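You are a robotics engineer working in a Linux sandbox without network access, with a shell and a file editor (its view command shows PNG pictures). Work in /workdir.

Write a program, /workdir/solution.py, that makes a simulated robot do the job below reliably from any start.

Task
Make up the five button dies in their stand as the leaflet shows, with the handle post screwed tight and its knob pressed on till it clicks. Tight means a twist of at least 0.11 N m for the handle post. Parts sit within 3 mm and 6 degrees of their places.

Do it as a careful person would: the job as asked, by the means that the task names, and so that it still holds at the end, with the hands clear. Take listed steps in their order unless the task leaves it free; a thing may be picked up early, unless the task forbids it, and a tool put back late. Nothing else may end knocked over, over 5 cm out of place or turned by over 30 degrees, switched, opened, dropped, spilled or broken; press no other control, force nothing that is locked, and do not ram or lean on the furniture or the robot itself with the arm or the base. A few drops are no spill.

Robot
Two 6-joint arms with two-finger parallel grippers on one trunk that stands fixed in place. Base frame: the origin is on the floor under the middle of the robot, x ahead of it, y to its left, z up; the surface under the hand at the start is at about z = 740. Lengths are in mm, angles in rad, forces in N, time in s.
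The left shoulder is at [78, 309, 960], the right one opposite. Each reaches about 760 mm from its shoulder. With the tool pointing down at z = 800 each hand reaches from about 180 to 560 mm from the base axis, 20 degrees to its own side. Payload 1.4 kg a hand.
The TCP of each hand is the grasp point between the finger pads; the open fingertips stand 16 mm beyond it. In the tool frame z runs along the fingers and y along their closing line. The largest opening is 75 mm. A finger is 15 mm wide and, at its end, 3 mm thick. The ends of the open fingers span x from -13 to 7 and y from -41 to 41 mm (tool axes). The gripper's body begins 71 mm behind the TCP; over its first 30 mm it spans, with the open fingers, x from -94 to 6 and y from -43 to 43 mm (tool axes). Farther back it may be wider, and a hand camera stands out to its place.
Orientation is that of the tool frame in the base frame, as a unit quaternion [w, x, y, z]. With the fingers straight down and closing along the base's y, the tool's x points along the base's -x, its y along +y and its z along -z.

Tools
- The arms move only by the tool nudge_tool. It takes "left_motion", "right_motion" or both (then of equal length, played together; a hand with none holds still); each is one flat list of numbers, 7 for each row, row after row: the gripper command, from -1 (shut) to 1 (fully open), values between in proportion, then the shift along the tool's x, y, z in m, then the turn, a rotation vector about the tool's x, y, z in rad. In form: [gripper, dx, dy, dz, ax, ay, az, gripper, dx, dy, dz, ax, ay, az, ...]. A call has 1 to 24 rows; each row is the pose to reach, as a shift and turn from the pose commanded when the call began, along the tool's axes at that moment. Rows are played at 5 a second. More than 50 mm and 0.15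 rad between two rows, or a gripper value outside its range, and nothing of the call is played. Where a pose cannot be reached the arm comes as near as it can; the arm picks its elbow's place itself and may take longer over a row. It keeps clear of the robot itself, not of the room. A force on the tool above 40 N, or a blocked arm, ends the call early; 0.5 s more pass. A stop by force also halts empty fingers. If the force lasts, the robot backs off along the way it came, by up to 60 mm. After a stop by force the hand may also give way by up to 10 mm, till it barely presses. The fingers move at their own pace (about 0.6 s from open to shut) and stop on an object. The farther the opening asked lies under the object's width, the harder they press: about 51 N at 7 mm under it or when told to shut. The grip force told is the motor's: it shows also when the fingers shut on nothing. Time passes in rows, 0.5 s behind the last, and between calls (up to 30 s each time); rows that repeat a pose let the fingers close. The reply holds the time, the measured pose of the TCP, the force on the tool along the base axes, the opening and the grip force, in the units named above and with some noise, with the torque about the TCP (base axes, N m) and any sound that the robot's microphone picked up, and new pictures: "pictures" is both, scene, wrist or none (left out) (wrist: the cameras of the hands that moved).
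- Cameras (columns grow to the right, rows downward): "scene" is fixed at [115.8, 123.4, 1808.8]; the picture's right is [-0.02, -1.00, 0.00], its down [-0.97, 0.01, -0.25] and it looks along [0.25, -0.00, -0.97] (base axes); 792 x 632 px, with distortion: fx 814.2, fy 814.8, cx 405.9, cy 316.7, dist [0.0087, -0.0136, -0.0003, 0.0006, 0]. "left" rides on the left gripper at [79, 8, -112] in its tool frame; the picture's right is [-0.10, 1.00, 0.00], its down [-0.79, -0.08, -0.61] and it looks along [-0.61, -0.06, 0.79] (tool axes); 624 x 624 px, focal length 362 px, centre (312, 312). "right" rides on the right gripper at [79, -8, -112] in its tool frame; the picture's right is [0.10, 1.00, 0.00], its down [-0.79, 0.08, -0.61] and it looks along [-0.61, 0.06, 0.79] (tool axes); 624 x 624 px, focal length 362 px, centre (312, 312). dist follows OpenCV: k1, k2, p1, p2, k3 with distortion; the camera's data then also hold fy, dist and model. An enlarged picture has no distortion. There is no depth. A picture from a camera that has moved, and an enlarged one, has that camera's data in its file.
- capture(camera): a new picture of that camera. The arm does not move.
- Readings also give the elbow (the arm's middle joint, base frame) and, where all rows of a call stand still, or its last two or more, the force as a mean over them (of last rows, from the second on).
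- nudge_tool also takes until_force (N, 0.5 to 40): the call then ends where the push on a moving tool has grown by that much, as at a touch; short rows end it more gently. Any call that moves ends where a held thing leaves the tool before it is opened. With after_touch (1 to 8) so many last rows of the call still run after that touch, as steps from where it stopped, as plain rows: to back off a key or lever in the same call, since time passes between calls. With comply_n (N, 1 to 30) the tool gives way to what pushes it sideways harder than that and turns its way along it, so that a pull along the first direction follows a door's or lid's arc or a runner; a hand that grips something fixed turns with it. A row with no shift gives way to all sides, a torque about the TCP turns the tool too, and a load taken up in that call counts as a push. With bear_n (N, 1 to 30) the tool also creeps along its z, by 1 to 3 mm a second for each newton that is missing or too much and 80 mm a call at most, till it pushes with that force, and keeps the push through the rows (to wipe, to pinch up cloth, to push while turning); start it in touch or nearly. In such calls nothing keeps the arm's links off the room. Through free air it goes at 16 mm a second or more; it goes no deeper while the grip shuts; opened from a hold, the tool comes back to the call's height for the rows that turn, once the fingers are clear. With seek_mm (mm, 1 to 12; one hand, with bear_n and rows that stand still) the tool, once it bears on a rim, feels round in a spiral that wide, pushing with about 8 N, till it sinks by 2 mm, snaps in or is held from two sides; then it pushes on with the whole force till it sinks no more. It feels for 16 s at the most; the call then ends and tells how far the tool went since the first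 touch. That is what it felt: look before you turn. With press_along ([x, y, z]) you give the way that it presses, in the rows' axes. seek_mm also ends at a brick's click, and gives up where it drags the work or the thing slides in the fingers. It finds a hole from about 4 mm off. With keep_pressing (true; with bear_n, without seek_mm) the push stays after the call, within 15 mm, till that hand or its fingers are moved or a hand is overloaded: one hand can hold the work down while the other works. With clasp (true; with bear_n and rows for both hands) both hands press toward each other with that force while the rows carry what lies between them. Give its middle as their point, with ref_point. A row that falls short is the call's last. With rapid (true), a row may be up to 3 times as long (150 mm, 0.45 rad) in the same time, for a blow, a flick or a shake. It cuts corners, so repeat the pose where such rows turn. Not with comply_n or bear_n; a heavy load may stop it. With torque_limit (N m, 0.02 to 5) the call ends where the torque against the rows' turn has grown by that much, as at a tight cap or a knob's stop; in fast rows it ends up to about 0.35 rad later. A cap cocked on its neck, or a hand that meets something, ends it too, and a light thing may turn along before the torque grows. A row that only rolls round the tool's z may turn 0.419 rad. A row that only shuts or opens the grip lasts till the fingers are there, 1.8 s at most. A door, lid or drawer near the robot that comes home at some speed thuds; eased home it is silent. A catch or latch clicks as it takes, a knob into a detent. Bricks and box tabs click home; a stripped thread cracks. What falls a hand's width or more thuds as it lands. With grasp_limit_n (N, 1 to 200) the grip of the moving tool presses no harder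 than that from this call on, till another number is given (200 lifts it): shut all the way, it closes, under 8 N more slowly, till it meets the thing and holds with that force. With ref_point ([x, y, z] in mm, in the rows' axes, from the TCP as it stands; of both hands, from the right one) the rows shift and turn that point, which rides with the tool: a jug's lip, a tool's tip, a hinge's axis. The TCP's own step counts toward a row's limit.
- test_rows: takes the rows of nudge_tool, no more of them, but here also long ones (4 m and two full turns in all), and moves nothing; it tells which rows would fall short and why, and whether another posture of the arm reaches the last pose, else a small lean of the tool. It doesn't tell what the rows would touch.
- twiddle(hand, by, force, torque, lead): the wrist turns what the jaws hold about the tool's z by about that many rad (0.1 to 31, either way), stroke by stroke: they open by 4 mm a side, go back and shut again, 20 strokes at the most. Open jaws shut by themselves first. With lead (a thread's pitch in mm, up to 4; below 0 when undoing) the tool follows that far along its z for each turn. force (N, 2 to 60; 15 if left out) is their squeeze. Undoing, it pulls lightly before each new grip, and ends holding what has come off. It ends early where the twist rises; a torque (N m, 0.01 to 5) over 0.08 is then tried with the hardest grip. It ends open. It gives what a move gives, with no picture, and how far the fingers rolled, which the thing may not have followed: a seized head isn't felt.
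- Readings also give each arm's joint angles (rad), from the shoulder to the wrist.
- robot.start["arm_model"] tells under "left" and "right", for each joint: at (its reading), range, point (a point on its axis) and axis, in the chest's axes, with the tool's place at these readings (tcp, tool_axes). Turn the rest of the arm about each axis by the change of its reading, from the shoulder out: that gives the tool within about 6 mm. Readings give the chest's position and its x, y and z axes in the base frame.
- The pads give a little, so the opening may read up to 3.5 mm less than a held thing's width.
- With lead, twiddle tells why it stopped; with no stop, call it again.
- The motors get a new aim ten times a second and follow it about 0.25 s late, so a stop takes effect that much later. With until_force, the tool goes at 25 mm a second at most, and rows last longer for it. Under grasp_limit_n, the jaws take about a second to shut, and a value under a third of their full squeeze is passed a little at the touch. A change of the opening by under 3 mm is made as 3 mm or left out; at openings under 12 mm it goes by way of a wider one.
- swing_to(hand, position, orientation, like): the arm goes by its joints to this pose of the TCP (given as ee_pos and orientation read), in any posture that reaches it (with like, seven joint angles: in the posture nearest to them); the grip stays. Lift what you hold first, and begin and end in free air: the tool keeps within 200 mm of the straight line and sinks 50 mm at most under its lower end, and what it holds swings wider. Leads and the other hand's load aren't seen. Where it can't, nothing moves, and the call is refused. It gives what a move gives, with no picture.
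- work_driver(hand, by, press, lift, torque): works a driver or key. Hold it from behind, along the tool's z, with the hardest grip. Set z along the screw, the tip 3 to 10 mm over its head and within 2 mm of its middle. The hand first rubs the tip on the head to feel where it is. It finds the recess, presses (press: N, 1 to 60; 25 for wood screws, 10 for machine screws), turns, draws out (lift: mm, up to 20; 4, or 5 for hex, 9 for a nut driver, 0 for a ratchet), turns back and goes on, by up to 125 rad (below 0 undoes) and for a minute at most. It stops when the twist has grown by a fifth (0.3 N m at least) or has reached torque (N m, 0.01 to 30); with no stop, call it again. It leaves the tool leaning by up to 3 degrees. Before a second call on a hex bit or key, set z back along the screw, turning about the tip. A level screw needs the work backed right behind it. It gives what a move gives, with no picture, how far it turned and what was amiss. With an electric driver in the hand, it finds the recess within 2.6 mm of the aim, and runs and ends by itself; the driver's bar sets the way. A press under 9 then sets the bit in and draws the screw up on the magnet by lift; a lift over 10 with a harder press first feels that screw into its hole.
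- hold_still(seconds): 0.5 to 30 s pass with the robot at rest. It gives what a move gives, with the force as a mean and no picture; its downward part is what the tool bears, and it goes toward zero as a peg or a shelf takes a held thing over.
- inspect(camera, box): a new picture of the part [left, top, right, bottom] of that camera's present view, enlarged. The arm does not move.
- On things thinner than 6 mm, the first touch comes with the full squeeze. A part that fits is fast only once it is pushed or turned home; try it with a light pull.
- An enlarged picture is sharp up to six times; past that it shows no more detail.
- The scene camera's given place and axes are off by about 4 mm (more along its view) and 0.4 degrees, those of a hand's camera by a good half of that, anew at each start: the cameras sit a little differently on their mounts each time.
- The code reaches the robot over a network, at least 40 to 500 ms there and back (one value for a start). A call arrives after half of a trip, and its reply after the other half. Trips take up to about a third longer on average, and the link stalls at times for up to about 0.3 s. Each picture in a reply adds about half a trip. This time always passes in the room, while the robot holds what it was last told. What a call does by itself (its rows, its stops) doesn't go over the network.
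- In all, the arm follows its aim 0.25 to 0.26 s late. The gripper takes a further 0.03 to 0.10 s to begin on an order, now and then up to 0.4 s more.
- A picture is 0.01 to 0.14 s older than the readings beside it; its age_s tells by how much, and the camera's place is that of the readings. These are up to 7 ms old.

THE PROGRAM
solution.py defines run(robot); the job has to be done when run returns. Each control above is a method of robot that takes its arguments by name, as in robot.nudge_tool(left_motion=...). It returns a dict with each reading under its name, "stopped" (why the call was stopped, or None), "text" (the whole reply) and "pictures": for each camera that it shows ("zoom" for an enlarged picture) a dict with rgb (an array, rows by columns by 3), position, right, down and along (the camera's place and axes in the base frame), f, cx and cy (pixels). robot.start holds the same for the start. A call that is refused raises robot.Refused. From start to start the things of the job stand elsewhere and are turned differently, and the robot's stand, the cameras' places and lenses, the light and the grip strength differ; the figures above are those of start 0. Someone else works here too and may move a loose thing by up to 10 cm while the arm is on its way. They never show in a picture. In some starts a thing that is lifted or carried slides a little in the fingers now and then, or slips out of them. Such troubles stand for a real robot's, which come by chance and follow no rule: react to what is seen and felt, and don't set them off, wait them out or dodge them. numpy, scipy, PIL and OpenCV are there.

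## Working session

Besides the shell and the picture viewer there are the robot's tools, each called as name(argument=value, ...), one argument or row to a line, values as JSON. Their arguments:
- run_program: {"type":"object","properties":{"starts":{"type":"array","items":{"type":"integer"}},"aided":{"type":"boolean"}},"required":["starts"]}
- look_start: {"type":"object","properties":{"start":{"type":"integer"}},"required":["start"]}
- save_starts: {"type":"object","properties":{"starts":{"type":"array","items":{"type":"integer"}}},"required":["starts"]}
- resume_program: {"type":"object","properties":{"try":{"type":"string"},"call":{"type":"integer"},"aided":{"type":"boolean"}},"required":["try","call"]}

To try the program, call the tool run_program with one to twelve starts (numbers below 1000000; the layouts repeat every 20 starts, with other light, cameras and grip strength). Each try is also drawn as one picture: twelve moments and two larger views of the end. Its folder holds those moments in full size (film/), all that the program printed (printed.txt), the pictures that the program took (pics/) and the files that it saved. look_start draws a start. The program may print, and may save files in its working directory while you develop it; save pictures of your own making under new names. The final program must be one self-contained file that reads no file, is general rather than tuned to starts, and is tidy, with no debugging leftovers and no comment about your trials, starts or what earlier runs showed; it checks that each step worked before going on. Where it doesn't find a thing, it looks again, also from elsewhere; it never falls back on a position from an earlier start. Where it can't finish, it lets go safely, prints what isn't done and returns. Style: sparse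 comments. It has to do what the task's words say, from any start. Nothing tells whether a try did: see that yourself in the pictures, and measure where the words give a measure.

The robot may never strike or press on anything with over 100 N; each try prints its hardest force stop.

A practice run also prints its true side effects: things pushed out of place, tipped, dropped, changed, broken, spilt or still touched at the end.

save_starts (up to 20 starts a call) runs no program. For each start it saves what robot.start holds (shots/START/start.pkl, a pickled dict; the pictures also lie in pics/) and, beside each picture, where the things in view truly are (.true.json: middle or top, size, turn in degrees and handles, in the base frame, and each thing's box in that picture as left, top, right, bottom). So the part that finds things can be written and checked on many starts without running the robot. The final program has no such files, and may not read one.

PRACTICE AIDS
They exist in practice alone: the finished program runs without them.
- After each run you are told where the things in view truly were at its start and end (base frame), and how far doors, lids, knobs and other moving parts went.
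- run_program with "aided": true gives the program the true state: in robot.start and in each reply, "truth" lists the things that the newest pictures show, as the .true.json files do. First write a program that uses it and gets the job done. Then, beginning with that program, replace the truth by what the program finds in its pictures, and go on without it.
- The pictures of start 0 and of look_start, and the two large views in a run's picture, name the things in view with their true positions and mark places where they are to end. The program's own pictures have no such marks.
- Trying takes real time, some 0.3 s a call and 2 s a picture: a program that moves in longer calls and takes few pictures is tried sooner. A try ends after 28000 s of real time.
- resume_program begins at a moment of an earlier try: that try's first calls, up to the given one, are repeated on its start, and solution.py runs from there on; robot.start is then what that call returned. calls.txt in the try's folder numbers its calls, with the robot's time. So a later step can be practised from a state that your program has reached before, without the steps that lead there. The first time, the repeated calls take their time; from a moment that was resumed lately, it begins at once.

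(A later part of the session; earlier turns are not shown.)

View /workdir/v/a.png

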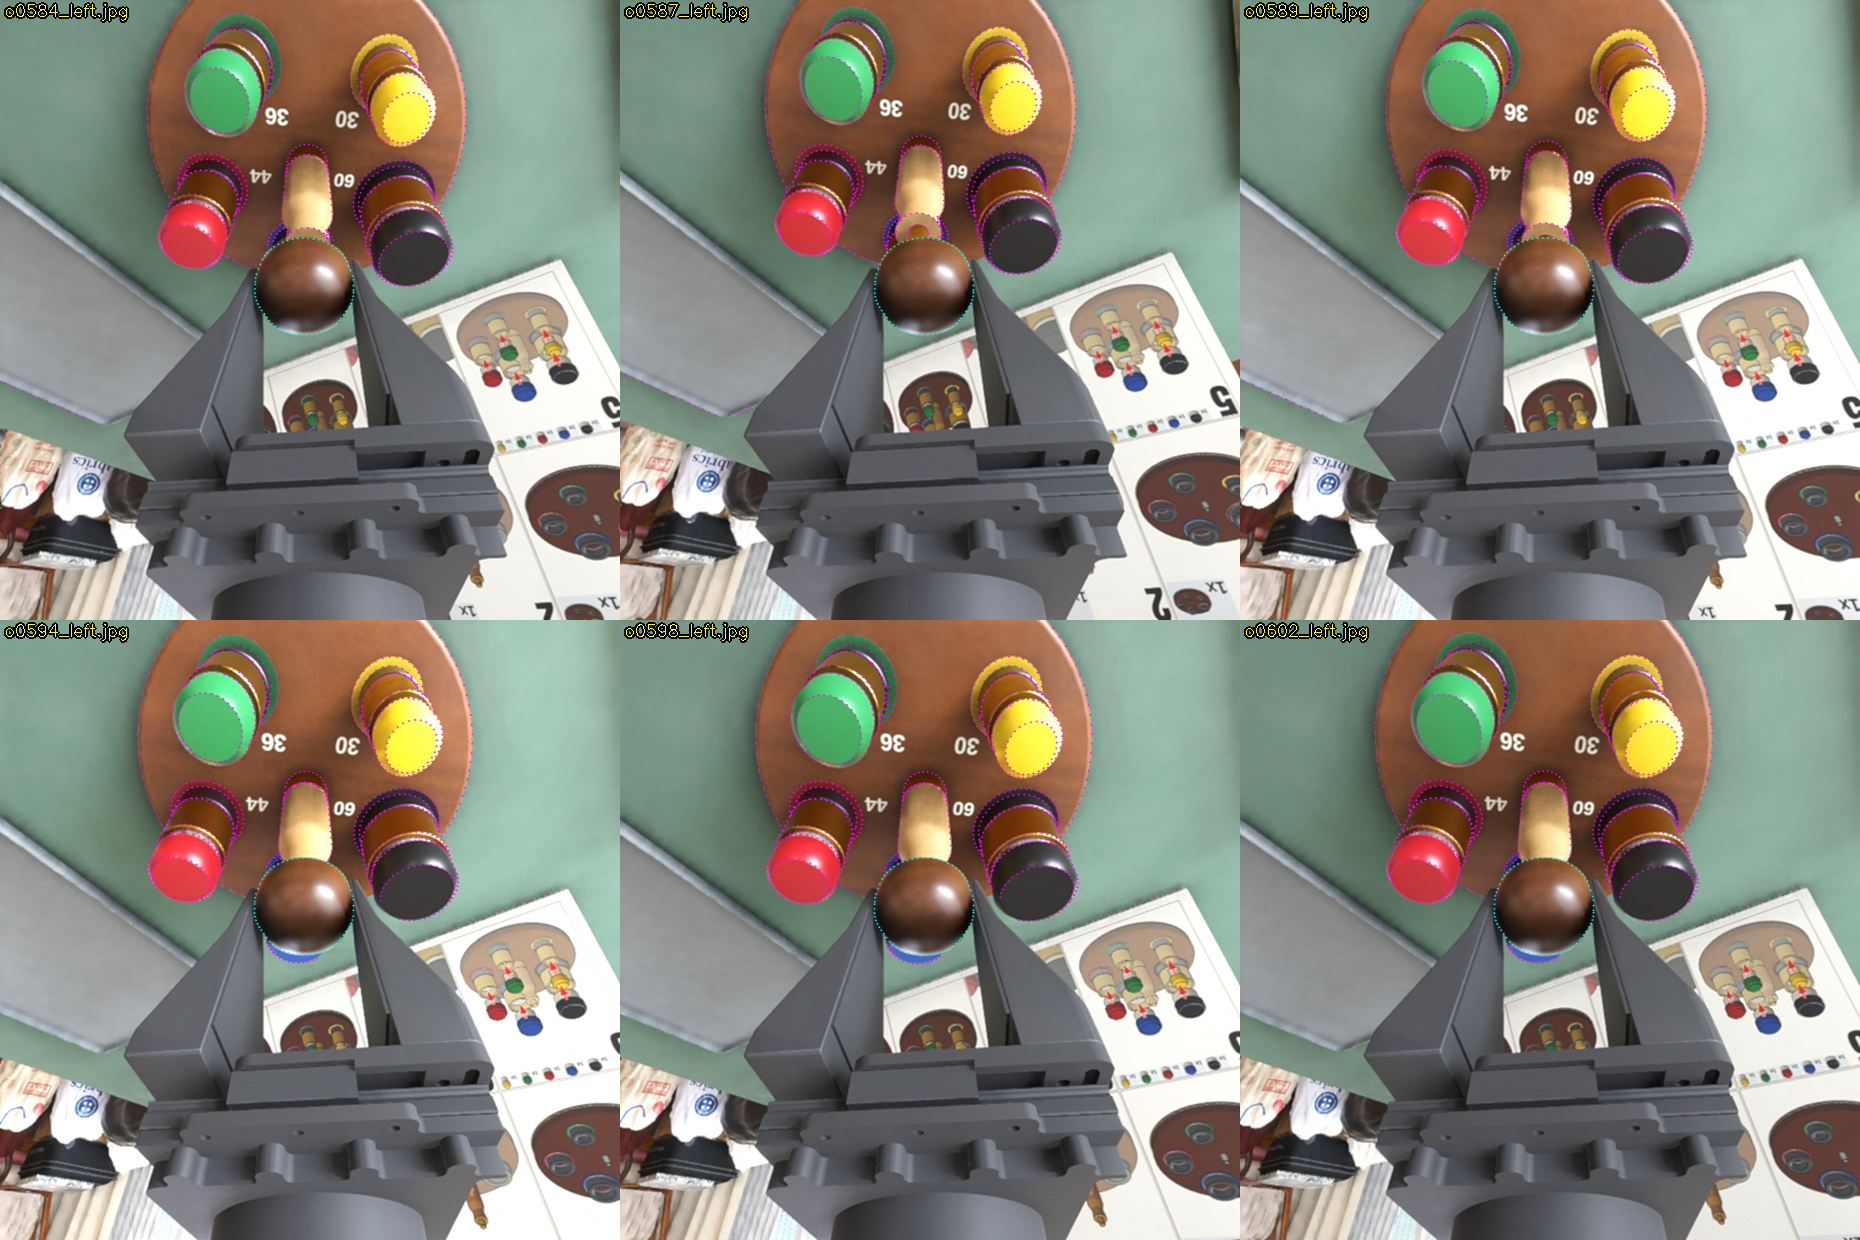

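```bash
cd /workdir && ls && wc -l src/*.py && cat src/a_core.py src/b_shapes.py
```

```text
__pycache__
build.py
cal1.py
cal2.pkl
cal2.py
cal3.pkl
cal3.py
cal4.py
cal5.py
e1.py
e2.py
kin.py
lg.py
m1.py
m2.py
m3.pkl
m3.py
m4.py
m5.py
m6.py
m7.py
mont.py
pics
replay.py
runs
shots
solution.py
src
start0
t1.py
t2.py
t3.py
v
  219 src/a_core.py
  150 src/b_shapes.py
  176 src/c_things.py
  207 src/d_world.py
  175 src/e_arm.py
  125 src/f_plan.py
  324 src/g_job.py
   61 src/z_debug.py
 1437 total
"""Makes up five button dies in their stand: post, anvils, sleeves, plungers, knob.

Every thing has an outline model that is fitted to the pictures. One Kalman filter holds the
places of the things and the error of each arm's readings, so each move is aimed by sight.
"""
import cv2
import numpy as np
from scipy.linalg import block_diag
from scipy.spatial.transform import Rotation

DEG = np.pi / 180
UP = np.array([0.0, 0.0, 1.0])
TABLE = 740.0
TWIST = 0.11

# Ranges of log(red/green), log(blue/green) and log brightness, all relative to the table top.
COLOURS = {
    "table": ((-0.06, -0.07, -0.8), (0.06, 0.07, 0.6)),
    "pale": ((0.11, -0.02, -0.5), (0.26, 0.2, 1.5)),
    "ground": ((-0.05, -0.06, -0.6), (0.23, 0.18, 1.5)),
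    "black": ((0.1, -0.05, -3), (0.42, 0.22, -0.3)),
    "blue": ((-0.4, 0.38, -3), (0.25, 1, 1)),
    "red": ((0.72, -0.1, -3), (1.8, 0.3, 1)),
    "green": ((-0.8, -0.55, -3), (-0.05, -0.15, 1)),
    "yellow": ((0.1, -1.4, -0.4), (0.38, -0.48, 1)),
    "brass": ((0.25, -1, -1.2), (0.52, -0.28, 1)),
    "beech": ((0.27, -0.42, -0.6), (0.46, -0.2, 1)),
    "walnut": ((0.36, -0.28, -1.3), (0.75, 0.02, 0.2)),
}


class Mishap(Exception):
    """A step went wrong and can be tried anew."""


class Unfinished(Exception):
    """The job cannot go on."""


def rot(v):
    return cv2.Rodrigues(np.asarray(v, float))[0]


def rotvec(R):
    return Rotation.from_matrix(R).as_rotvec()


def norm(v):
    return np.linalg.norm(v, axis=-1)


def unit(v):
    return v / (norm(v)[..., None] + 1e-12)


def wrap(a):
    return (a + np.pi) % (2 * np.pi) - np.pi


def polar(r, a, z=0.0):
    return np.stack(np.broadcast_arrays(r * np.cos(a), r * np.sin(a), z), -1).astype(float)


def ring(r, z, count=8):
    return polar(r, np.arange(count) * 2 * np.pi / count, z)


def grid(*axes):
    return np.stack(np.meshgrid(*axes, indexing="ij"), -1).reshape(-1, len(axes)).astype(float)


def span(reach, step):
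    return np.arange(-int(reach / step), int(reach / step) + 1) * step


def carry(lever):
    """Takes a twist about one point to the same twist about a point `lever` away."""
    T = np.eye(6)
    T[:3, 3:] = np.cross(np.eye(3), lever).T
    return T


def outside(*excesses):
    """Signed distance from a box, given how far each coordinate lies beyond it."""
    e = np.stack(np.broadcast_arrays(*excesses))
    return np.sqrt((np.maximum(e, 0) ** 2).sum(0)) + np.minimum(e.max(0), 0)


class Pose:
    def __init__(self, p=(0, 0, 0), R=None):
        self.p = np.array(p, float)
        self.R = np.eye(3) if R is None else np.array(R, float)

    def __matmul__(self, other):
        return Pose(self.p + self.R @ other.p, self.R @ other.R)

    def __call__(self, points):
        return np.asarray(points, float) @ self.R.T + self.p

    def inv(self):
        return Pose(-self.R.T @ self.p, self.R.T)

    def moved(self, d):
        """Shifted by d[:3] and, if given, turned by d[3:] about its own origin."""
        return Pose(self.p + d[:3], rot(d[3:]) @ self.R if len(d) == 6 else self.R)

    def raised(self, height):
        return self.moved(height * UP)

    def minus(self, other):
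        return np.r_[self.p - other.p, rotvec(self.R @ other.R.T)]

    def tilt(self):
        return np.arccos(np.clip(self.R[2, 2], -1, 1))


class Picture:
    """An image with its lens; `pose` has the camera's right, down and along as axes."""

    def __init__(self, data):
        self.rgb = np.asarray(data["rgb"], np.float32)
        self.h, self.w = self.rgb.shape[:2]
        self.f = float(data["f"])
        self.focal = np.array([self.f, data.get("fy") or self.f])
        self.centre = np.array([data["cx"], data["cy"]]) - 0.5
        self.dist = data.get("dist")
        axes = np.c_[data["right"], data["down"], data["along"]]
        self.pose = Pose(data["position"], Rotation.from_matrix(axes).as_matrix())
        self.blocked = np.zeros((self.h, self.w), np.uint8)
        logs = np.log(cv2.GaussianBlur(self.rgb, (0, 0), 0.8) + 12)
        self.tones = np.dstack([logs[..., 0] - logs[..., 1], logs[..., 2] - logs[..., 1], logs.mean(2)])
        self.cache = {}

    def balance(self, reference):
        """Refers the colours to the table top, measured anew where enough of it shows."""
        a, b, light = self.tones[::4, ::4].reshape(-1, 3).T
        green = (a < -0.07) & (a + b < -0.18) & (b > -0.32) & (light > 4.2)
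        if green.mean() > 0.06:
            reference = np.median([a[green], b[green], light[green]], 1)
        self.tones -= np.float32(reference)
        return reference

    def project(self, points):
        q = (points - self.pose.p) @ self.pose.R
        xy = q[..., :2] / np.maximum(q[..., 2:], 1.0)
        if self.dist is not None:
            k1, k2, p1, p2 = self.dist[:4]
            x, y = xy[..., 0], xy[..., 1]
            r2 = np.minimum(x * x + y * y, 1.0)
            k = 1 + r2 * (k1 + k2 * r2)
            xy = np.stack([x * k + 2 * p1 * x * y + p2 * (r2 + 2 * x * x),
                           y * k + 2 * p2 * x * y + p1 * (r2 + 2 * y * y)], -1)
        return xy * self.focal + self.centre

    def scale(self, point):
        """Pixels per millimetre at this point."""
        return self.f / max((point - self.pose.p) @ self.pose.R[:, 2], 80.0)

    def slope(self, points, normals, about):
        """Pixels moved along each image normal for a twist of the points about `about`."""
        q = (points - self.pose.p) @ self.pose.R
        along = -(normals * q[:, :2]).sum(1) / q[:, 2]
        G = (np.c_[normals, along] * (self.f / q[:, 2:])) @ self.pose.R.T
        return np.c_[G, np.cross(points - about, G)]

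    def index(self, uv):
        return (np.clip(uv[..., 1] + 0.5, 0, self.h - 1).astype(int),
                np.clip(uv[..., 0] + 0.5, 0, self.w - 1).astype(int))

    def free(self, uv, level=0):
        inside = ((uv > 3) & (uv < (self.w - 4, self.h - 4))).all(-1)
        return inside & (self.blocked[self.index(uv)] <= level)

    def colour(self, uv, name):
        if name not in self.cache:
            low, high = np.float32(COLOURS[name])
            excess = np.maximum(np.maximum(low - self.tones, self.tones - high), 0) / np.float32((0.05, 0.05, 0.2))
            self.cache[name] = np.exp(-(excess ** 2).sum(2))
        return self.cache[name][self.index(uv)]

    def gradients(self, blur, by_hue=False):
        """Colour gradients as the relative height of a step edge."""
        if (blur, by_hue) not in self.cache:
            smooth = cv2.GaussianBlur(self.rgb, (0, 0), blur)
            grey = smooth.mean(2, keepdims=True)
            mixed = 0.1 * grey + 2.5 * (smooth - grey) if by_hue else 0.58 * grey + 1.5 * (smooth - grey)
            scale = float(np.hypot(blur, 1.0)) * 2.5 / 8 / (cv2.GaussianBlur(grey, (0, 0), 2 * blur + 1)[..., None] + 35)
            self.cache[blur, by_hue] = [cv2.Sobel(mixed, cv2.CV_32F, dx, 1 - dx) * scale for dx in (1, 0)]
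        return self.cache[blur, by_hue]

    def edges(self, uv, normals, reach, by_hue=False):
        """For each point: offset along its normal to the likeliest edge within reach, and its quality."""
        blur = 1.4 if by_hue or reach > 4.5 else 0.8
        t = span(reach + 1.2 * blur, 0.6 * blur)
        probes = np.float32(uv[:, None] + t[None, :, None] * normals[:, None])
        gx, gy = (cv2.remap(g, probes, None, cv2.INTER_LINEAR, borderMode=cv2.BORDER_REPLICATE)
                  for g in self.gradients(blur, by_hue))
        nx, ny = normals[:, :1, None], normals[:, 1:, None]
        across = norm(gx * nx + gy * ny)
        aligned = np.maximum(across - 1.5 * norm(gy * nx - gx * ny), 0)[:, 1:-1]
        a, b, c = across[:, :-2], across[:, 1:-1], across[:, 2:]
        quality = aligned ** 2 / (aligned ** 2 + 0.07 ** 2) * ((b > a) & (b >= c))
        offset = t[1:-1] + 0.6 * blur * np.clip(0.5 * (a - c) / np.minimum(a - 2 * b + c, -1e-9), -1, 1)
        best = np.argmax(quality * b ** 0.3 * np.exp(-(offset / reach) ** 2), 1)
        rows = np.arange(len(uv))
        return offset[rows, best], quality[rows, best]

    def evidence(self, uv, normals, spread):
        """How well an edge of this direction shows within about `spread` pixels."""
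        if ("evidence", spread) not in self.cache:
            gx, gy = self.gradients(0.8 if spread < 5 else 1.4)
            xx, yy, xy = (gx * gx).sum(2), (gy * gy).sum(2), (gx * gy).sum(2)
            angle, power = np.arctan2(2 * xy, xx - yy), np.hypot(xx - yy, 2 * xy)
            disc = cv2.getStructuringElement(cv2.MORPH_ELLIPSE, (spread, spread))
            maps = [power / (power + 0.1 ** 2) * np.maximum(np.cos(angle - k * np.pi / 4), 0) ** 3 for k in range(8)]
            self.cache["evidence", spread] = np.stack(
                [cv2.GaussianBlur(cv2.dilate(np.float32(m), disc), (0, 0), 0.3 + 0.35 * spread) for m in maps])
        k = np.rint(np.arctan2(normals[..., 1], normals[..., 0]) * 8 / np.pi).astype(int) % 8
        return self.cache["evidence", spread][(k,) + self.index(uv)]


class Solid:
    """A turned solid. Rows of the profile: radius, height, and whether that circle shows as a line."""

    def __init__(self, profile, bore=0.0, at=(0, 0, 0)):
        self.profile = np.array(profile, float)
        self.at = np.array(at, float)
        r, z = self.profile[:, 0], self.profile[:, 1]
        self.radius, self.height = r.max(), z.max()
        self.faces = unit(np.c_[np.diff(z), -np.diff(r)])
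        self.tubes = np.array([(bore, min(r[i], r[i + 1]), z[i], z[i + 1])
                               for i in range(len(r) - 1) if z[i + 1] > z[i] + 0.3])

    def lines(self, eye, spacing):
        """Points and tangents of the outline and creases as seen from `eye`."""
        eye = eye - self.at
        rho, phi = np.hypot(eye[0], eye[1]) + 1e-6, np.arctan2(eye[1], eye[0])
        r, z, marked = self.profile.T
        count = np.where(r > 0, np.clip(2 * np.pi * r / spacing, 16, 120), 0).astype(int)
        i = np.repeat(np.arange(len(r)), count)
        a = (np.arange(len(i)) - np.repeat(np.cumsum(count) - count, count)) * 2 * np.pi / count[i]
        toward = np.c_[rho * np.cos(a - phi) - r[i], eye[2] - z[i]]
        below = (self.faces[np.maximum(i - 1, 0)] * toward).sum(1) > 0
        above = (self.faces[np.minimum(i, len(r) - 2)] * toward).sum(1) > 0
        keep = (below != above) | (below & (marked[i] > 0))
        points, tangents = [polar(r[i], a, z[i])[keep]], [polar(1.0, a + np.pi / 2)[keep]]
        for k, (nr, nz) in enumerate(self.faces):
            c = (r[k] - nz * (eye[2] - z[k]) / nr) / rho if nr > 0.05 else 2.0
            if abs(c) < 1:
                n = int(np.hypot(r[k + 1] - r[k], z[k + 1] - z[k]) * rho / norm(eye) / spacing + 0.5)
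                for side in (1, -1) if n else ():
                    ends = polar(r[k:k + 2], phi + side * np.arccos(c), z[k:k + 2])
                    points.append(ends[0] + np.outer((np.arange(n) + 0.5) / n, ends[1] - ends[0]))
                    tangents.append(np.tile(unit(ends[1] - ends[0]), (n, 1)))
        return np.concatenate(points) + self.at, np.concatenate(tangents)

    def hides(self, points, eye, grow):
        p = points - self.at
        d = eye - points
        d[:, 2] = np.where(np.abs(d[:, 2]) < 1e-6, 1e-6, d[:, 2])
        inner, outer, z0, z1 = self.tubes.T
        ta = np.clip((z0 - grow - p[:, 2:]) / d[:, 2:], 0, 1)
        tb = np.clip((z1 + grow - p[:, 2:]) / d[:, 2:], 0, 1)
        t0, t1 = np.minimum(ta, tb), np.maximum(ta, tb)
        A, B, C = ((u[:, :2] * v[:, :2]).sum(1)[:, None] for u, v in ((d, d), (d, p), (p, p)))
        nearest = np.clip(-B / (A + 1e-9), t0, t1)
        near, first, last = (A * t * t + 2 * B * t + C for t in (nearest, t0, t1))
        past_bore = (np.maximum(first, last) > (inner - grow) ** 2) | (inner == 0)
        return ((t1 > t0) & (near < (outer + grow) ** 2) & past_bore).any(1)

    def distance(self, points):
        p = points - self.at
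        return outside(np.hypot(p[:, 0], p[:, 1]) - self.radius, -p[:, 2], p[:, 2] - self.height)


class Wire:
    """Straight edges along a path."""

    def __init__(self, path):
        self.path = np.array(path, float)

    def lines(self, eye, spacing):
        a, b = self.path[:-1], self.path[1:]
        count = np.clip(norm(b - a) / spacing, 1, 30).astype(int)
        i = np.repeat(np.arange(len(a)), count)
        t = np.concatenate([(np.arange(n) + 0.5) / n for n in count])
        return a[i] + t[:, None] * (b - a)[i], unit(b - a)[i]

    def hides(self, points, eye, grow):
        return np.zeros(len(points), bool)


class Tray(Wire):
    HALF, RIM, FLOOR = np.array([151.2, 126.2]), 11.4, 4.0

    def __init__(self):
        a, b = self.HALF
        super().__init__([(x, y, self.RIM) for x, y in ((a, -b), (a, b), (-a, b), (-a, -b), (a, -b))])

    def lines(self, eye, spacing):
        """The rim's outer edge, without the round corners and the sides whose outer wall shows."""
        points, tangents = super().lines(eye, spacing)
        facing = (np.cross(tangents, UP) * unit(eye - points)).sum(1)
        straight = (self.HALF - np.abs(points[:, :2])).max(1) > 15
        points[facing > 0, 2] = 0
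        keep = straight & ((facing < 0.05) | (eye[2] > 600))
        return points[keep], tangents[keep]

    def beyond(self, points):
        return outside(*(np.abs(points[:, :2]) - self.HALF).T)

    def distance(self, points):
        return outside(np.abs(self.beyond(points) + 2.5) - 2.5, points[:, 2] - self.RIM)


class Leaflet(Wire):
    """A board that leans back from its lower edge."""
    HALF, LENGTH, LEAN = 210.0, 302.0, 30 * DEG
    SLOPE = np.array([np.sin(LEAN), 0, np.cos(LEAN)])
    FACE = np.array([-np.cos(LEAN), 0, np.sin(LEAN)])

    def __init__(self):
        corners = [(0, 1), (0, -1), (1, -1), (1, 1), (0, 1)]
        super().__init__([self.point(up * self.LENGTH, side * self.HALF) for up, side in corners])

    def point(self, up, side):
        return up * self.SLOPE + (0, side, 2)

    def hides(self, points, eye, grow):
        behind, before = -(points @ self.FACE), max(eye @ self.FACE, 1.0)
        hit = points + (eye - points) * (np.maximum(behind, 0) / (np.maximum(behind, 0) + before))[:, None]
        return (behind > 4) & (np.abs(hit[:, 1]) < self.HALF + grow) & (hit @ self.SLOPE < self.LENGTH + grow)

    def distance(self, points):
        return outside(points @ self.FACE, np.abs(points[:, 1]) - self.HALF, points @ self.SLOPE - self.LENGTH)


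DIES = {"black": 19.0, "blue": 16.5, "red": 14.0, "green": 11.5, "yellow": 9.5}
SOCKETS = {colour: polar(64.1, -72 * DEG * i) for i, colour in enumerate(DIES)}

DISC = Solid([(0, 5, 0), (97, 5, 0), (97, 21.8, 0), (94.8, 24, 0), (0, 24, 0)])
STUD = Solid([(3.8, 24, 0), (3.8, 37, 1), (3, 38, 0), (0, 38, 0)])
POST = Solid([(0, 0, 0), (12.8, 0, 1), (12.8, 15, 0), (13, 15.01, 1), (13, 62, 0), (9.5, 76, 0), (11.1, 88, 1),
              (5, 88, 1), (5, 99, 0), (4, 100, 1), (0, 100, 0)])
KNOB = Solid([(0, 0, 0), (13, 0, 0), (19, 6, 0), (20, 12.5, 0), (19.5, 18, 0), (15.3, 25.5, 0), (6.6, 29.7, 0), (0, 30, 0)])

# A finger's silhouette in the tool frame, with y counted outward from half the opening.
FINGER = np.array([(7.7, 23.5, -52.5), (6.8, 7.4, -11.6), (6.6, 2.6, 16), (5.3, 0.5, 16.8), (-4.8, 0.5, 16.9),
                   (-15.4, 0.2, 4.3), (-31.1, 1.2, -13.2), (-41.4, 1.7, -25.9)])
FINGER_ROOT = np.array([(9, 3, -62), (9, 25, -62), (-70, 2, -62), (-70, 25, -62)])


def socket(colour):
    r = DIES[colour]
    return Solid([(r + 8.5, 24.1, 1), (r + 5, 24.1, 1), (r + 5, 37.5, 0), (r + 4.5, 38, 1), (r - 1.6, 38, 1),
                  (r - 2.7, 36.9, 1), (r - 2.7, 24.1, 0)], bore=r - 2.7, at=SOCKETS[colour])


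def anvil(r):
    return Solid([(0, 0, 0), (r - 3, 0, 1), (r - 3, 12, 0), (r, 12, 1), (r, 27, 1), (r - 1, 28, 1), (0, 28, 0)])


def sleeve(r):
    return Solid([(r + 0.3, 0, 0), (r + 4.2, 0, 1), (r + 4.2, 29.5, 1), (r + 3.7, 30, 0), (r + 1.35, 30, 1),
                  (r + 0.3, 28.85, 1), (r + 0.3, 0, 0)], bore=r + 0.3)


def plunger(r):
    return Solid([(0, 0, 0), (r, 0, 1), (r, 20, 0), (r + 3, 20, 1), (r + 3, 33, 0), (r, 37, 1), (0, 37, 0)])
```

```bash
cd /workdir && cat src/c_things.py src/d_world.py
```

```text
def sigmas(across, up, tilt, turn):
    return np.array([across, across, up, tilt * DEG, tilt * DEG, turn * DEG])


class Belief:
    """Mean and covariance of all the corrections to poses."""

    def __init__(self):
        self.x, self.P = np.zeros(0), np.zeros((0, 0))

    def grow(self, count):
        self.x = np.r_[self.x, np.zeros(count)]
        self.P = block_diag(self.P, np.zeros((count, count)))
        return np.arange(len(self.x) - count, len(self.x))

    def fade(self, block, keep, spread):
        """Keeps a share of what is known about these entries and adds new doubt."""
        self.x[block] *= keep
        self.P[block] *= keep
        self.P[:, block] *= keep
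        self.P[block, block] += np.square(spread)


class Body:
    """A frame whose pose in its parent is uncertain by a twist that the belief holds."""

    def __init__(self, belief):
        self.belief, self.block = belief, belief.grow(6)
        self.parent, self.base = None, Pose()

    def local(self):
        return self.base.moved(self.belief.x[self.block])

    def pose(self):
        return self.parent.pose() @ self.local() if self.parent else self.local()

    def motion(self, point):
        """How the belief's entries move this body, as a twist about the point."""
        M = self.parent.motion(point) if self.parent else np.zeros((6, len(self.belief.x)))
        R = self.parent.pose().R if self.parent else np.eye(3)
        M[:, self.block] += carry(point - self.pose().p) @ block_diag(R, R)
        return M

    def put(self, pose, spread, parent=None):
        self.parent, self.base = parent, pose
        self.belief.fade(self.block, 0, spread)

    def loosen(self, spread):
        self.belief.fade(self.block, 1, spread)

    def attach(self, parent):
        """Hands the body to another parent; its pose and the doubt about it stay."""
        pose, frame = self.pose(), parent.pose() if parent else Pose()
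        M = self.motion(pose.p) - (parent.motion(pose.p) if parent else 0)
        T = np.eye(len(self.belief.x))
        T[self.block] = block_diag(frame.R.T, frame.R.T) @ M
        self.belief.P = T @ self.belief.P @ T.T
        self.belief.x[self.block] = 0
        self.parent, self.base = parent, frame.inv() @ pose


class Thing(Body):
    """Something in the room. Swatches are points of known colour; slack is the model's own error."""
    behind_fingers = True

    def __init__(self, belief, name, shapes, radius, swatches=(), turns=(0,), slack=0.05):
        super().__init__(belief)
        self.name, self.shapes, self.radius = name, shapes, radius
        self.swatches, self.turns, self.slack = swatches, np.array(turns), slack
        self.middle = np.zeros(3)
        self.placed = self.known = False

    def put(self, pose, spread, parent=None):
        super().put(pose, spread, parent)
        self.placed = self.known = True

    def distance(self, points):
        local = self.pose().inv()(points)
        return np.min([shape.distance(local) for shape in self.shapes], 0)


class Part(Thing):
    """Goes to `seat` in the stand, the last `depth` mm guided; the fingertips hold it `hold` above its foot."""

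    def __init__(self, belief, kind, colour, shape, swatch, seat, depth, hold):
        around = ("ground", ring(shape.radius + 9, 0, 12), 0.35)
        super().__init__(belief, f"{colour} {kind}".strip(), [shape], max(shape.radius, shape.height / 2),
                         [swatch + (0.55,), around])
        self.kind, self.colour, self.shape = kind, colour, shape
        self.seat, self.depth, self.hold = seat, depth, hold
        self.width = 2 * shape.radius
        self.middle = shape.height / 2 * UP


def make_parts(belief):
    """The parts in the leaflet's order."""
    shaft = np.concatenate([ring(6, z, 4) for z in (40, 60, 85)])
    parts = [Part(belief, "post", "", POST, ("beech", shaft), 24 * UP, 14, 36)]
    parts += [Part(belief, "anvil", c, anvil(r), ("pale", ring(0.6 * r, 28)), SOCKETS[c] + 26 * UP, 12, 16)
              for c, r in DIES.items()]
    parts += [Part(belief, "sleeve", c, sleeve(r), ("brass", ring(r + 2.4, 30)), SOCKETS[c] + 38 * UP, 16, 11)
              for c, r in DIES.items()]
    parts += [Part(belief, "plunger", c, plunger(r), (c, ring(0.8 * r, 35)), SOCKETS[c] + 54 * UP, 14, 19)
              for c, r in DIES.items()]
    return parts + [Part(belief, "knob", "", KNOB, ("walnut", ring(12, 24)), 112 * UP, 12, 7)]


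def make_stand(belief):
    bands = [(c, SOCKETS[c] + ring(r + 6.8, 24, 10), 0.0) for c, r in DIES.items()]
    swatches = [("walnut", np.r_[ring(88, 24, 16), ring(25, 24, 4)], 0.3)] + bands
    return Thing(belief, "stand", [DISC, STUD] + [socket(c) for c in DIES], 97, swatches, np.arange(0, 360, 6) * DEG)


def make_tray(belief):
    tray = Tray()
    edge = tray.lines(1000 * UP, 45)[0]
    swatches = [("pale", ring(112, 4, 16), 0.35), ("pale", edge * (0.92, 0.9, 0.4), 0.35),
                ("table", edge * (1.1, 1.12, 0), 0.2)]
    return Thing(belief, "tray", [tray], 195, swatches, span(45, 3) * DEG, slack=0.4)


def make_leaflet(belief):
    board = Leaflet()
    sides = np.linspace(-200, 200, 9)
    face = np.array([board.point(up, side) for up in (60, 140, 220) for side in sides[2:-2]])
    margin = np.array([board.point(10, side) for side in sides] +
                      [board.point(up, side) for up in (60, 120, 180, 240) for side in (-202, 202)])
    swatches = [("pale", face, 0.2), ("pale", margin, 0.4), ("table", grid([-14], sides, [0]), 0.3),
                ("table", grid([20, 50, 80], [-300, -260, 260, 300], [0]), 0.2)]
    leaflet = Thing(belief, "leaflet", [board], 260, swatches, span(45, 2) * DEG, slack=4.0)
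    leaflet.middle = board.point(board.LENGTH / 2, 0)
    return leaflet


class View:
    """The part of a thing's outline that a picture would show."""

    def __init__(self, picture, thing, pose, others=(), spacing=5.0):
        self.picture, self.thing, self.pose, eye = picture, thing, pose, picture.pose.p
        self.middle = pose(thing.middle)
        self.scale = picture.scale(self.middle)
        own_eye = pose.inv()(eye)
        lines = [shape.lines(own_eye, spacing / self.scale) for shape in thing.shapes]
        points, tangents = (np.concatenate(column) for column in zip(*lines))
        shown = ~np.any([shape.hides(points, own_eye, -0.35) for shape in thing.shapes], 0)
        points, tangents = pose(points[shown]), tangents[shown] @ pose.R.T
        uv = picture.project(points)
        shown = picture.free(uv, 0 if thing.behind_fingers else 1)
        sight = self.middle - eye
        for other, other_pose in others:
            aside = other_pose(other.middle) - eye
            aside -= sight * np.clip(aside @ sight / (sight @ sight), 0, 1)
            if other is not thing and shown.any() and norm(aside) < 1.4 * (thing.radius + other.radius):
                back = other_pose.inv()
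                for shape in other.shapes:
                    shown &= ~shape.hides(back(points), back(eye), -0.35 if other.behind_fingers else 0.8)
        self.share = shown.sum() / max(len(shown), 1)
        self.points, self.uv = points[shown], uv[shown]
        along = unit(picture.project(self.points + 0.1 * tangents[shown]) - self.uv)
        self.normals = np.c_[along[:, 1], -along[:, 0]]
        self.slope = picture.slope(self.points, self.normals, pose.p)
        self.usable = len(self.uv) >= 10

    def edges(self, reach):
        """Offsets to the picture's edges and their quality; a tray is told from the table by hue."""
        wide = 2 if reach > 2 and self.thing.radius > 60 else 1
        return self.picture.edges(self.uv, self.normals, reach * wide, self.thing.name == "tray")

    def match(self):
        """The share of the outline that lies on edges."""
        if not self.usable:
            return 0.0
        offset, quality = self.edges(1.5)
        return float(np.mean(quality * np.exp(-(offset / 1.7) ** 2)))


class World:
    """All things, where they are believed to be, and how pictures correct that."""
    AREA = (110, 720), (-620, 820)
    SEEN, FOUND = 0.3, 0.42

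    def __init__(self):
        self.belief = Belief()
        self.stand, self.leaflet = make_stand(self.belief), make_leaflet(self.belief)
        self.trays = [make_tray(self.belief) for _ in range(2)]
        self.parts = make_parts(self.belief)
        self.furniture = [self.stand, self.leaflet] + self.trays
        self.things = self.furniture + self.parts

    def floor(self, points):
        height = np.full(len(points), TABLE)
        for tray in self.trays:
            if tray.placed:
                height[tray.shapes[0].beyond(tray.pose().inv()(points)) < 0] += Tray.FLOOR
        return height

    def poses(self):
        return [(t, t.pose()) for t in self.things if t.known and (t.parent is not self.stand or self.stand.known)]

    def views(self, picture, camera, things):
        picture.pose, poses = camera.pose(), self.poses()
        views = []
        for thing in things:
            pose = thing.pose()
            uv = picture.project(pose(thing.middle))
            margin = 1.5 * thing.radius * picture.scale(pose(thing.middle))
            if thing.radius > 60 or (-margin < uv[0] < picture.w + margin and -margin < uv[1] < picture.h + margin):
                view = View(picture, thing, pose, poses)
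                if view.usable:
                    view.motion = thing.motion(pose.p) - camera.motion(pose.p)
                    views.append(view)
        return views

    def solve(self, picture, prior, views, offsets, weights, tolerance=None):
        """One Kalman step from the prior; each view may be off as a whole by its own small error."""
        belief, errors = self.belief, []
        for view in views:
            sight = view.middle - picture.pose.p
            depth = sight * 0.3 / (view.thing.radius * view.scale)
            shift = 0.25 / view.scale + view.thing.slack
            errors.append(block_diag(shift ** 2 * np.eye(3) + np.outer(depth, depth),
                                     (shift / view.thing.radius) ** 2 * np.eye(3)))
        M = np.concatenate([view.motion for view in views])
        PM = belief.P @ M.T
        S, expected = M @ PM + block_diag(*errors), M @ (prior - belief.x)
        twists = np.zeros((len(views), 6))
        for _ in range(4 if tolerance else 1):
            blocks, pulls = [], []
            for view, offset, weight, twist in zip(views, offsets, weights, twists):
                if tolerance:
                    weight = weight / (1 + ((offset - view.slope @ twist) / tolerance) ** 2)
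                blocks.append(view.slope.T @ (view.slope * weight[:, None]))
                pulls.append(view.slope.T @ (weight * offset))
            H = block_diag(*blocks)
            gain = np.linalg.inv(np.eye(len(S)) + H @ S)
            step = gain @ (np.concatenate(pulls) - H @ expected)
            twists = (expected + S @ step).reshape(-1, 6)
        belief.x = prior + PM @ step
        P = belief.P - PM @ gain @ H @ PM.T
        return (P + P.T) / 2

    @staticmethod
    def doubt(view, P):
        """Pixels by which the outline may be off."""
        return np.sqrt(((view.slope @ (view.motion @ P @ view.motion.T)) * view.slope).sum(1).max())

    @staticmethod
    def slide(picture, views, reach, spread, turn=0.0, zoom=0.0):
        """Slides, turns and scales outlines as one; returns the offsets of the best fit and its score."""
        uv, normals = (np.concatenate([getattr(v, name) for v in views]) @ (1, 1j) for name in ("uv", "normals"))
        centre, few = uv.mean(), slice(None, None, len(uv) // 200 + 1)
        step = spread / (1.5 * np.abs(uv - centre).mean())
        shifts = grid(*[span(reach, max(1.0, spread / 2 - 0.5))] * 2)
        best = (-1.0, uv)
        for a, s in grid(span(turn, step), span(zoom, step)):
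            factor = np.exp(s + 1j * a)
            moved = centre + (uv - centre) * factor
            points, directions = (np.c_[z.real, z.imag][few] for z in (moved, normals * factor))
            scores = picture.evidence(points + shifts[:, None], directions[None], spread).mean(1)
            scores *= 1 - 0.12 * (norm(shifts) / reach) ** 2
            if scores.max() > best[0]:
                best = scores.max(), moved + shifts[scores.argmax()] @ (1, 1j)
        offsets = ((best[1] - uv) * normals.conj()).real
        return np.split(offsets, np.cumsum([len(v.uv) for v in views])[:-1]), best[0]

    def align(self, picture, camera, things, together=True):
        """Fits camera and things to the picture; returns their views."""
        prior, P = self.belief.x.copy(), self.belief.P
        views = self.views(picture, camera, things)
        for _ in range(2 if together else 0):
            fixed = [v for v in views if v.thing.behind_fingers]
            doubt = np.median([self.doubt(v, P) for v in fixed]) if fixed else 0
            if doubt > 2:
                spread, along = 7 if doubt > 12 else 5 if doubt > 5 else 3, picture.pose.R[:, 2]
                C = np.mean([v.motion @ P @ v.motion.T for v in fixed], 0)
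                zoom = np.sqrt(along @ C[:3, :3] @ along) * np.mean([v.scale for v in fixed]) / picture.f
                turn = np.sqrt(along @ camera.motion(picture.pose.p)[3:] @ P @ camera.motion(picture.pose.p)[3:].T @ along)
                offsets, _ = self.slide(picture, fixed, min(3.5 * doubt + 4, 90), spread, 2.2 * turn, 2 * zoom)
                P = self.solve(picture, prior, fixed, offsets, [np.full(len(o), 0.1 / spread ** 2) for o in offsets])
                views = self.views(picture, camera, things)
        if views:
            slid = [self.slide(picture, [v], min(3 * self.doubt(v, P) + 4, 30), 3) for v in views]
            weights = [np.full(len(o), 0.03 * np.clip((score - 0.2) / 0.2, 0, 1)) for (o,), score in slid]
            self.solve(picture, prior, views, [o for (o,), _ in slid], weights, 4.0)
            views = self.views(picture, camera, things)
        for reach in (5, 4, 3, 2, 2):
            if views:
                found = [view.edges(reach) for view in views]
                weights = [2 * quality * np.clip((quality.mean() - 0.25) / 0.15, 0, 1) for _, quality in found]
                P = self.solve(picture, prior, views, [offset for offset, _ in found], weights, reach / 2.5)
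                views = self.views(picture, camera, things)
        self.belief.P = P if views else self.belief.P
        return views

    def settle(self, picture, thing, pose, others):
        """Slides and turns a thing on the table until its outline fits; returns the last view."""
        others = others + [(t, pose @ t.local()) for t in self.parts if t.parent is thing]
        for reach in (6, 4, 3, 2, 2):
            view = View(picture, thing, pose, others, 4.0)
            if not view.usable:
                break
            offset, quality = view.edges(reach)
            A, weight = view.slope[:, [0, 1, 5]], quality / (1 + (2 * offset / reach) ** 2)
            x, y, turn = np.linalg.solve(A.T @ (A * weight[:, None]) + np.diag([0.3, 0.3, 100]), A.T @ (weight * offset))
            pose = pose.moved([x, y, 0, 0, 0, turn])
        return view

    def candidates(self, picture, thing, others):
        """Views of the likeliest places for a thing that stands on the table or in a tray."""
        big = thing.radius > 60
        step = thing.radius / 25 if big else 2.5
        places = grid(np.arange(*self.AREA[0], step), np.arange(*self.AREA[1], step), [TABLE])
        places = places[picture.free(picture.project(places + (0 if big else thing.middle)), 2 if big else 0)]
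        if not big:
            places[:, 2] = self.floor(places)
        for other, pose in others:
            if big or other not in self.trays:
                places = places[other.distance(places + 10 * UP) > (-5 if big else thing.shape.radius - 5)]
            if other is self.leaflet:
                places = places[~other.shapes[0].hides(pose.inv()(places), pose.inv()(picture.pose.p), 20)]
        turns, tints = np.zeros(len(places)), np.zeros(len(places))

        def pixels(points):
            c, s = np.cos(turns)[:, None], np.sin(turns)[:, None]
            x, y, z = points.T
            return picture.project(places[:, None] + np.stack([c * x - s * y, s * x + c * y, z + 0 * c], -1))

        for k, (colour, points, least) in enumerate(thing.swatches):
            uv = pixels(points)
            shown = picture.free(uv)
            tint = (picture.colour(uv, colour) * shown).sum(1) / np.maximum(shown.sum(1), 0.6 * len(points))
            keep = tint >= least
            places, turns, tints = places[keep], turns[keep], (tints + tint / len(thing.swatches))[keep]
            if k == 0:
                places, tints = np.repeat(places, len(thing.turns), 0), np.repeat(tints, len(thing.turns))
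                turns = np.tile(thing.turns, keep.sum())
        best = np.argsort(-tints)[:4000 if big else None]
        places, turns, tints = places[best], turns[best], tints[best]
        scores = np.zeros(len(places))
        tiles = np.unique(np.c_[places[:, :2] // (300 if big else 50), turns], axis=0, return_inverse=True)[1].ravel()
        for tile in np.unique(tiles):
            members = np.flatnonzero(tiles == tile)
            centre = places[members].mean(0)
            view = View(picture, thing, Pose(centre, rot(turns[members[0]] * UP)), spacing=14.0 if big else 6.0)
            if view.usable:
                uv = picture.project(view.points + (places[members] - centre)[:, None])
                spread = int(np.clip(1.5 * step * view.scale, 3, 9)) | 1
                scores[members] = (picture.evidence(uv, view.normals[None], spread) * picture.free(uv)).mean(1)
        scores *= tints
        views = []
        while len(views) < 6 and len(scores) and scores.max() > 0.1:
            i = scores.argmax()
            view = self.settle(picture, thing, Pose(places[i], rot(turns[i] * UP)), others)
            view.score = view.match() * min(1, 0.15 + view.share) * min(1, 0.3 + tints[i])
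            views.append(view)
            scores[norm(places - places[i]) < 0.6 * thing.radius] = 0
        return views

    def search(self, picture, wanted):
        """Finds wanted things in a picture whose pose is known; returns those that it found."""
        found = []
        for thing in (t for t in self.furniture if t in wanted):
            others = [(t, pose) for t, pose in self.poses() if t is not thing]
            views = [v for v in self.candidates(picture, thing, others) if v.score > self.FOUND
                     and all(norm(v.middle - pose(t.middle)) > 200 for t, pose in others if t in self.furniture)]
            if views:
                thing.put(max(views, key=lambda v: v.score).pose, sigmas(15, 0.1, 0.05, 5))
                found.append(thing)
        others = self.poses()
        views = [v for part in self.parts if part in wanted for v in self.candidates(picture, part, others)]
        self.last = views  # dbg
        for view in sorted(views, key=lambda v: -v.score):
            part = view.thing
            taken = any(t.distance(view.middle[None])[0] < part.shape.radius - 5 for t in found if t in self.parts)
            if view.score > self.FOUND + 0.1 * (part.kind not in ("anvil", "knob")) and part not in found and not taken:
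                rivals = [self.settle(picture, t, view.pose, others).match() for t in self.parts
                          if t.kind == part.kind != "plunger" and t is not part]
                if 1.12 * view.match() > max(rivals, default=0):
                    part.put(view.pose, sigmas(15, 0.15, 0.2, 0))
                    found.append(part)
        return found
```

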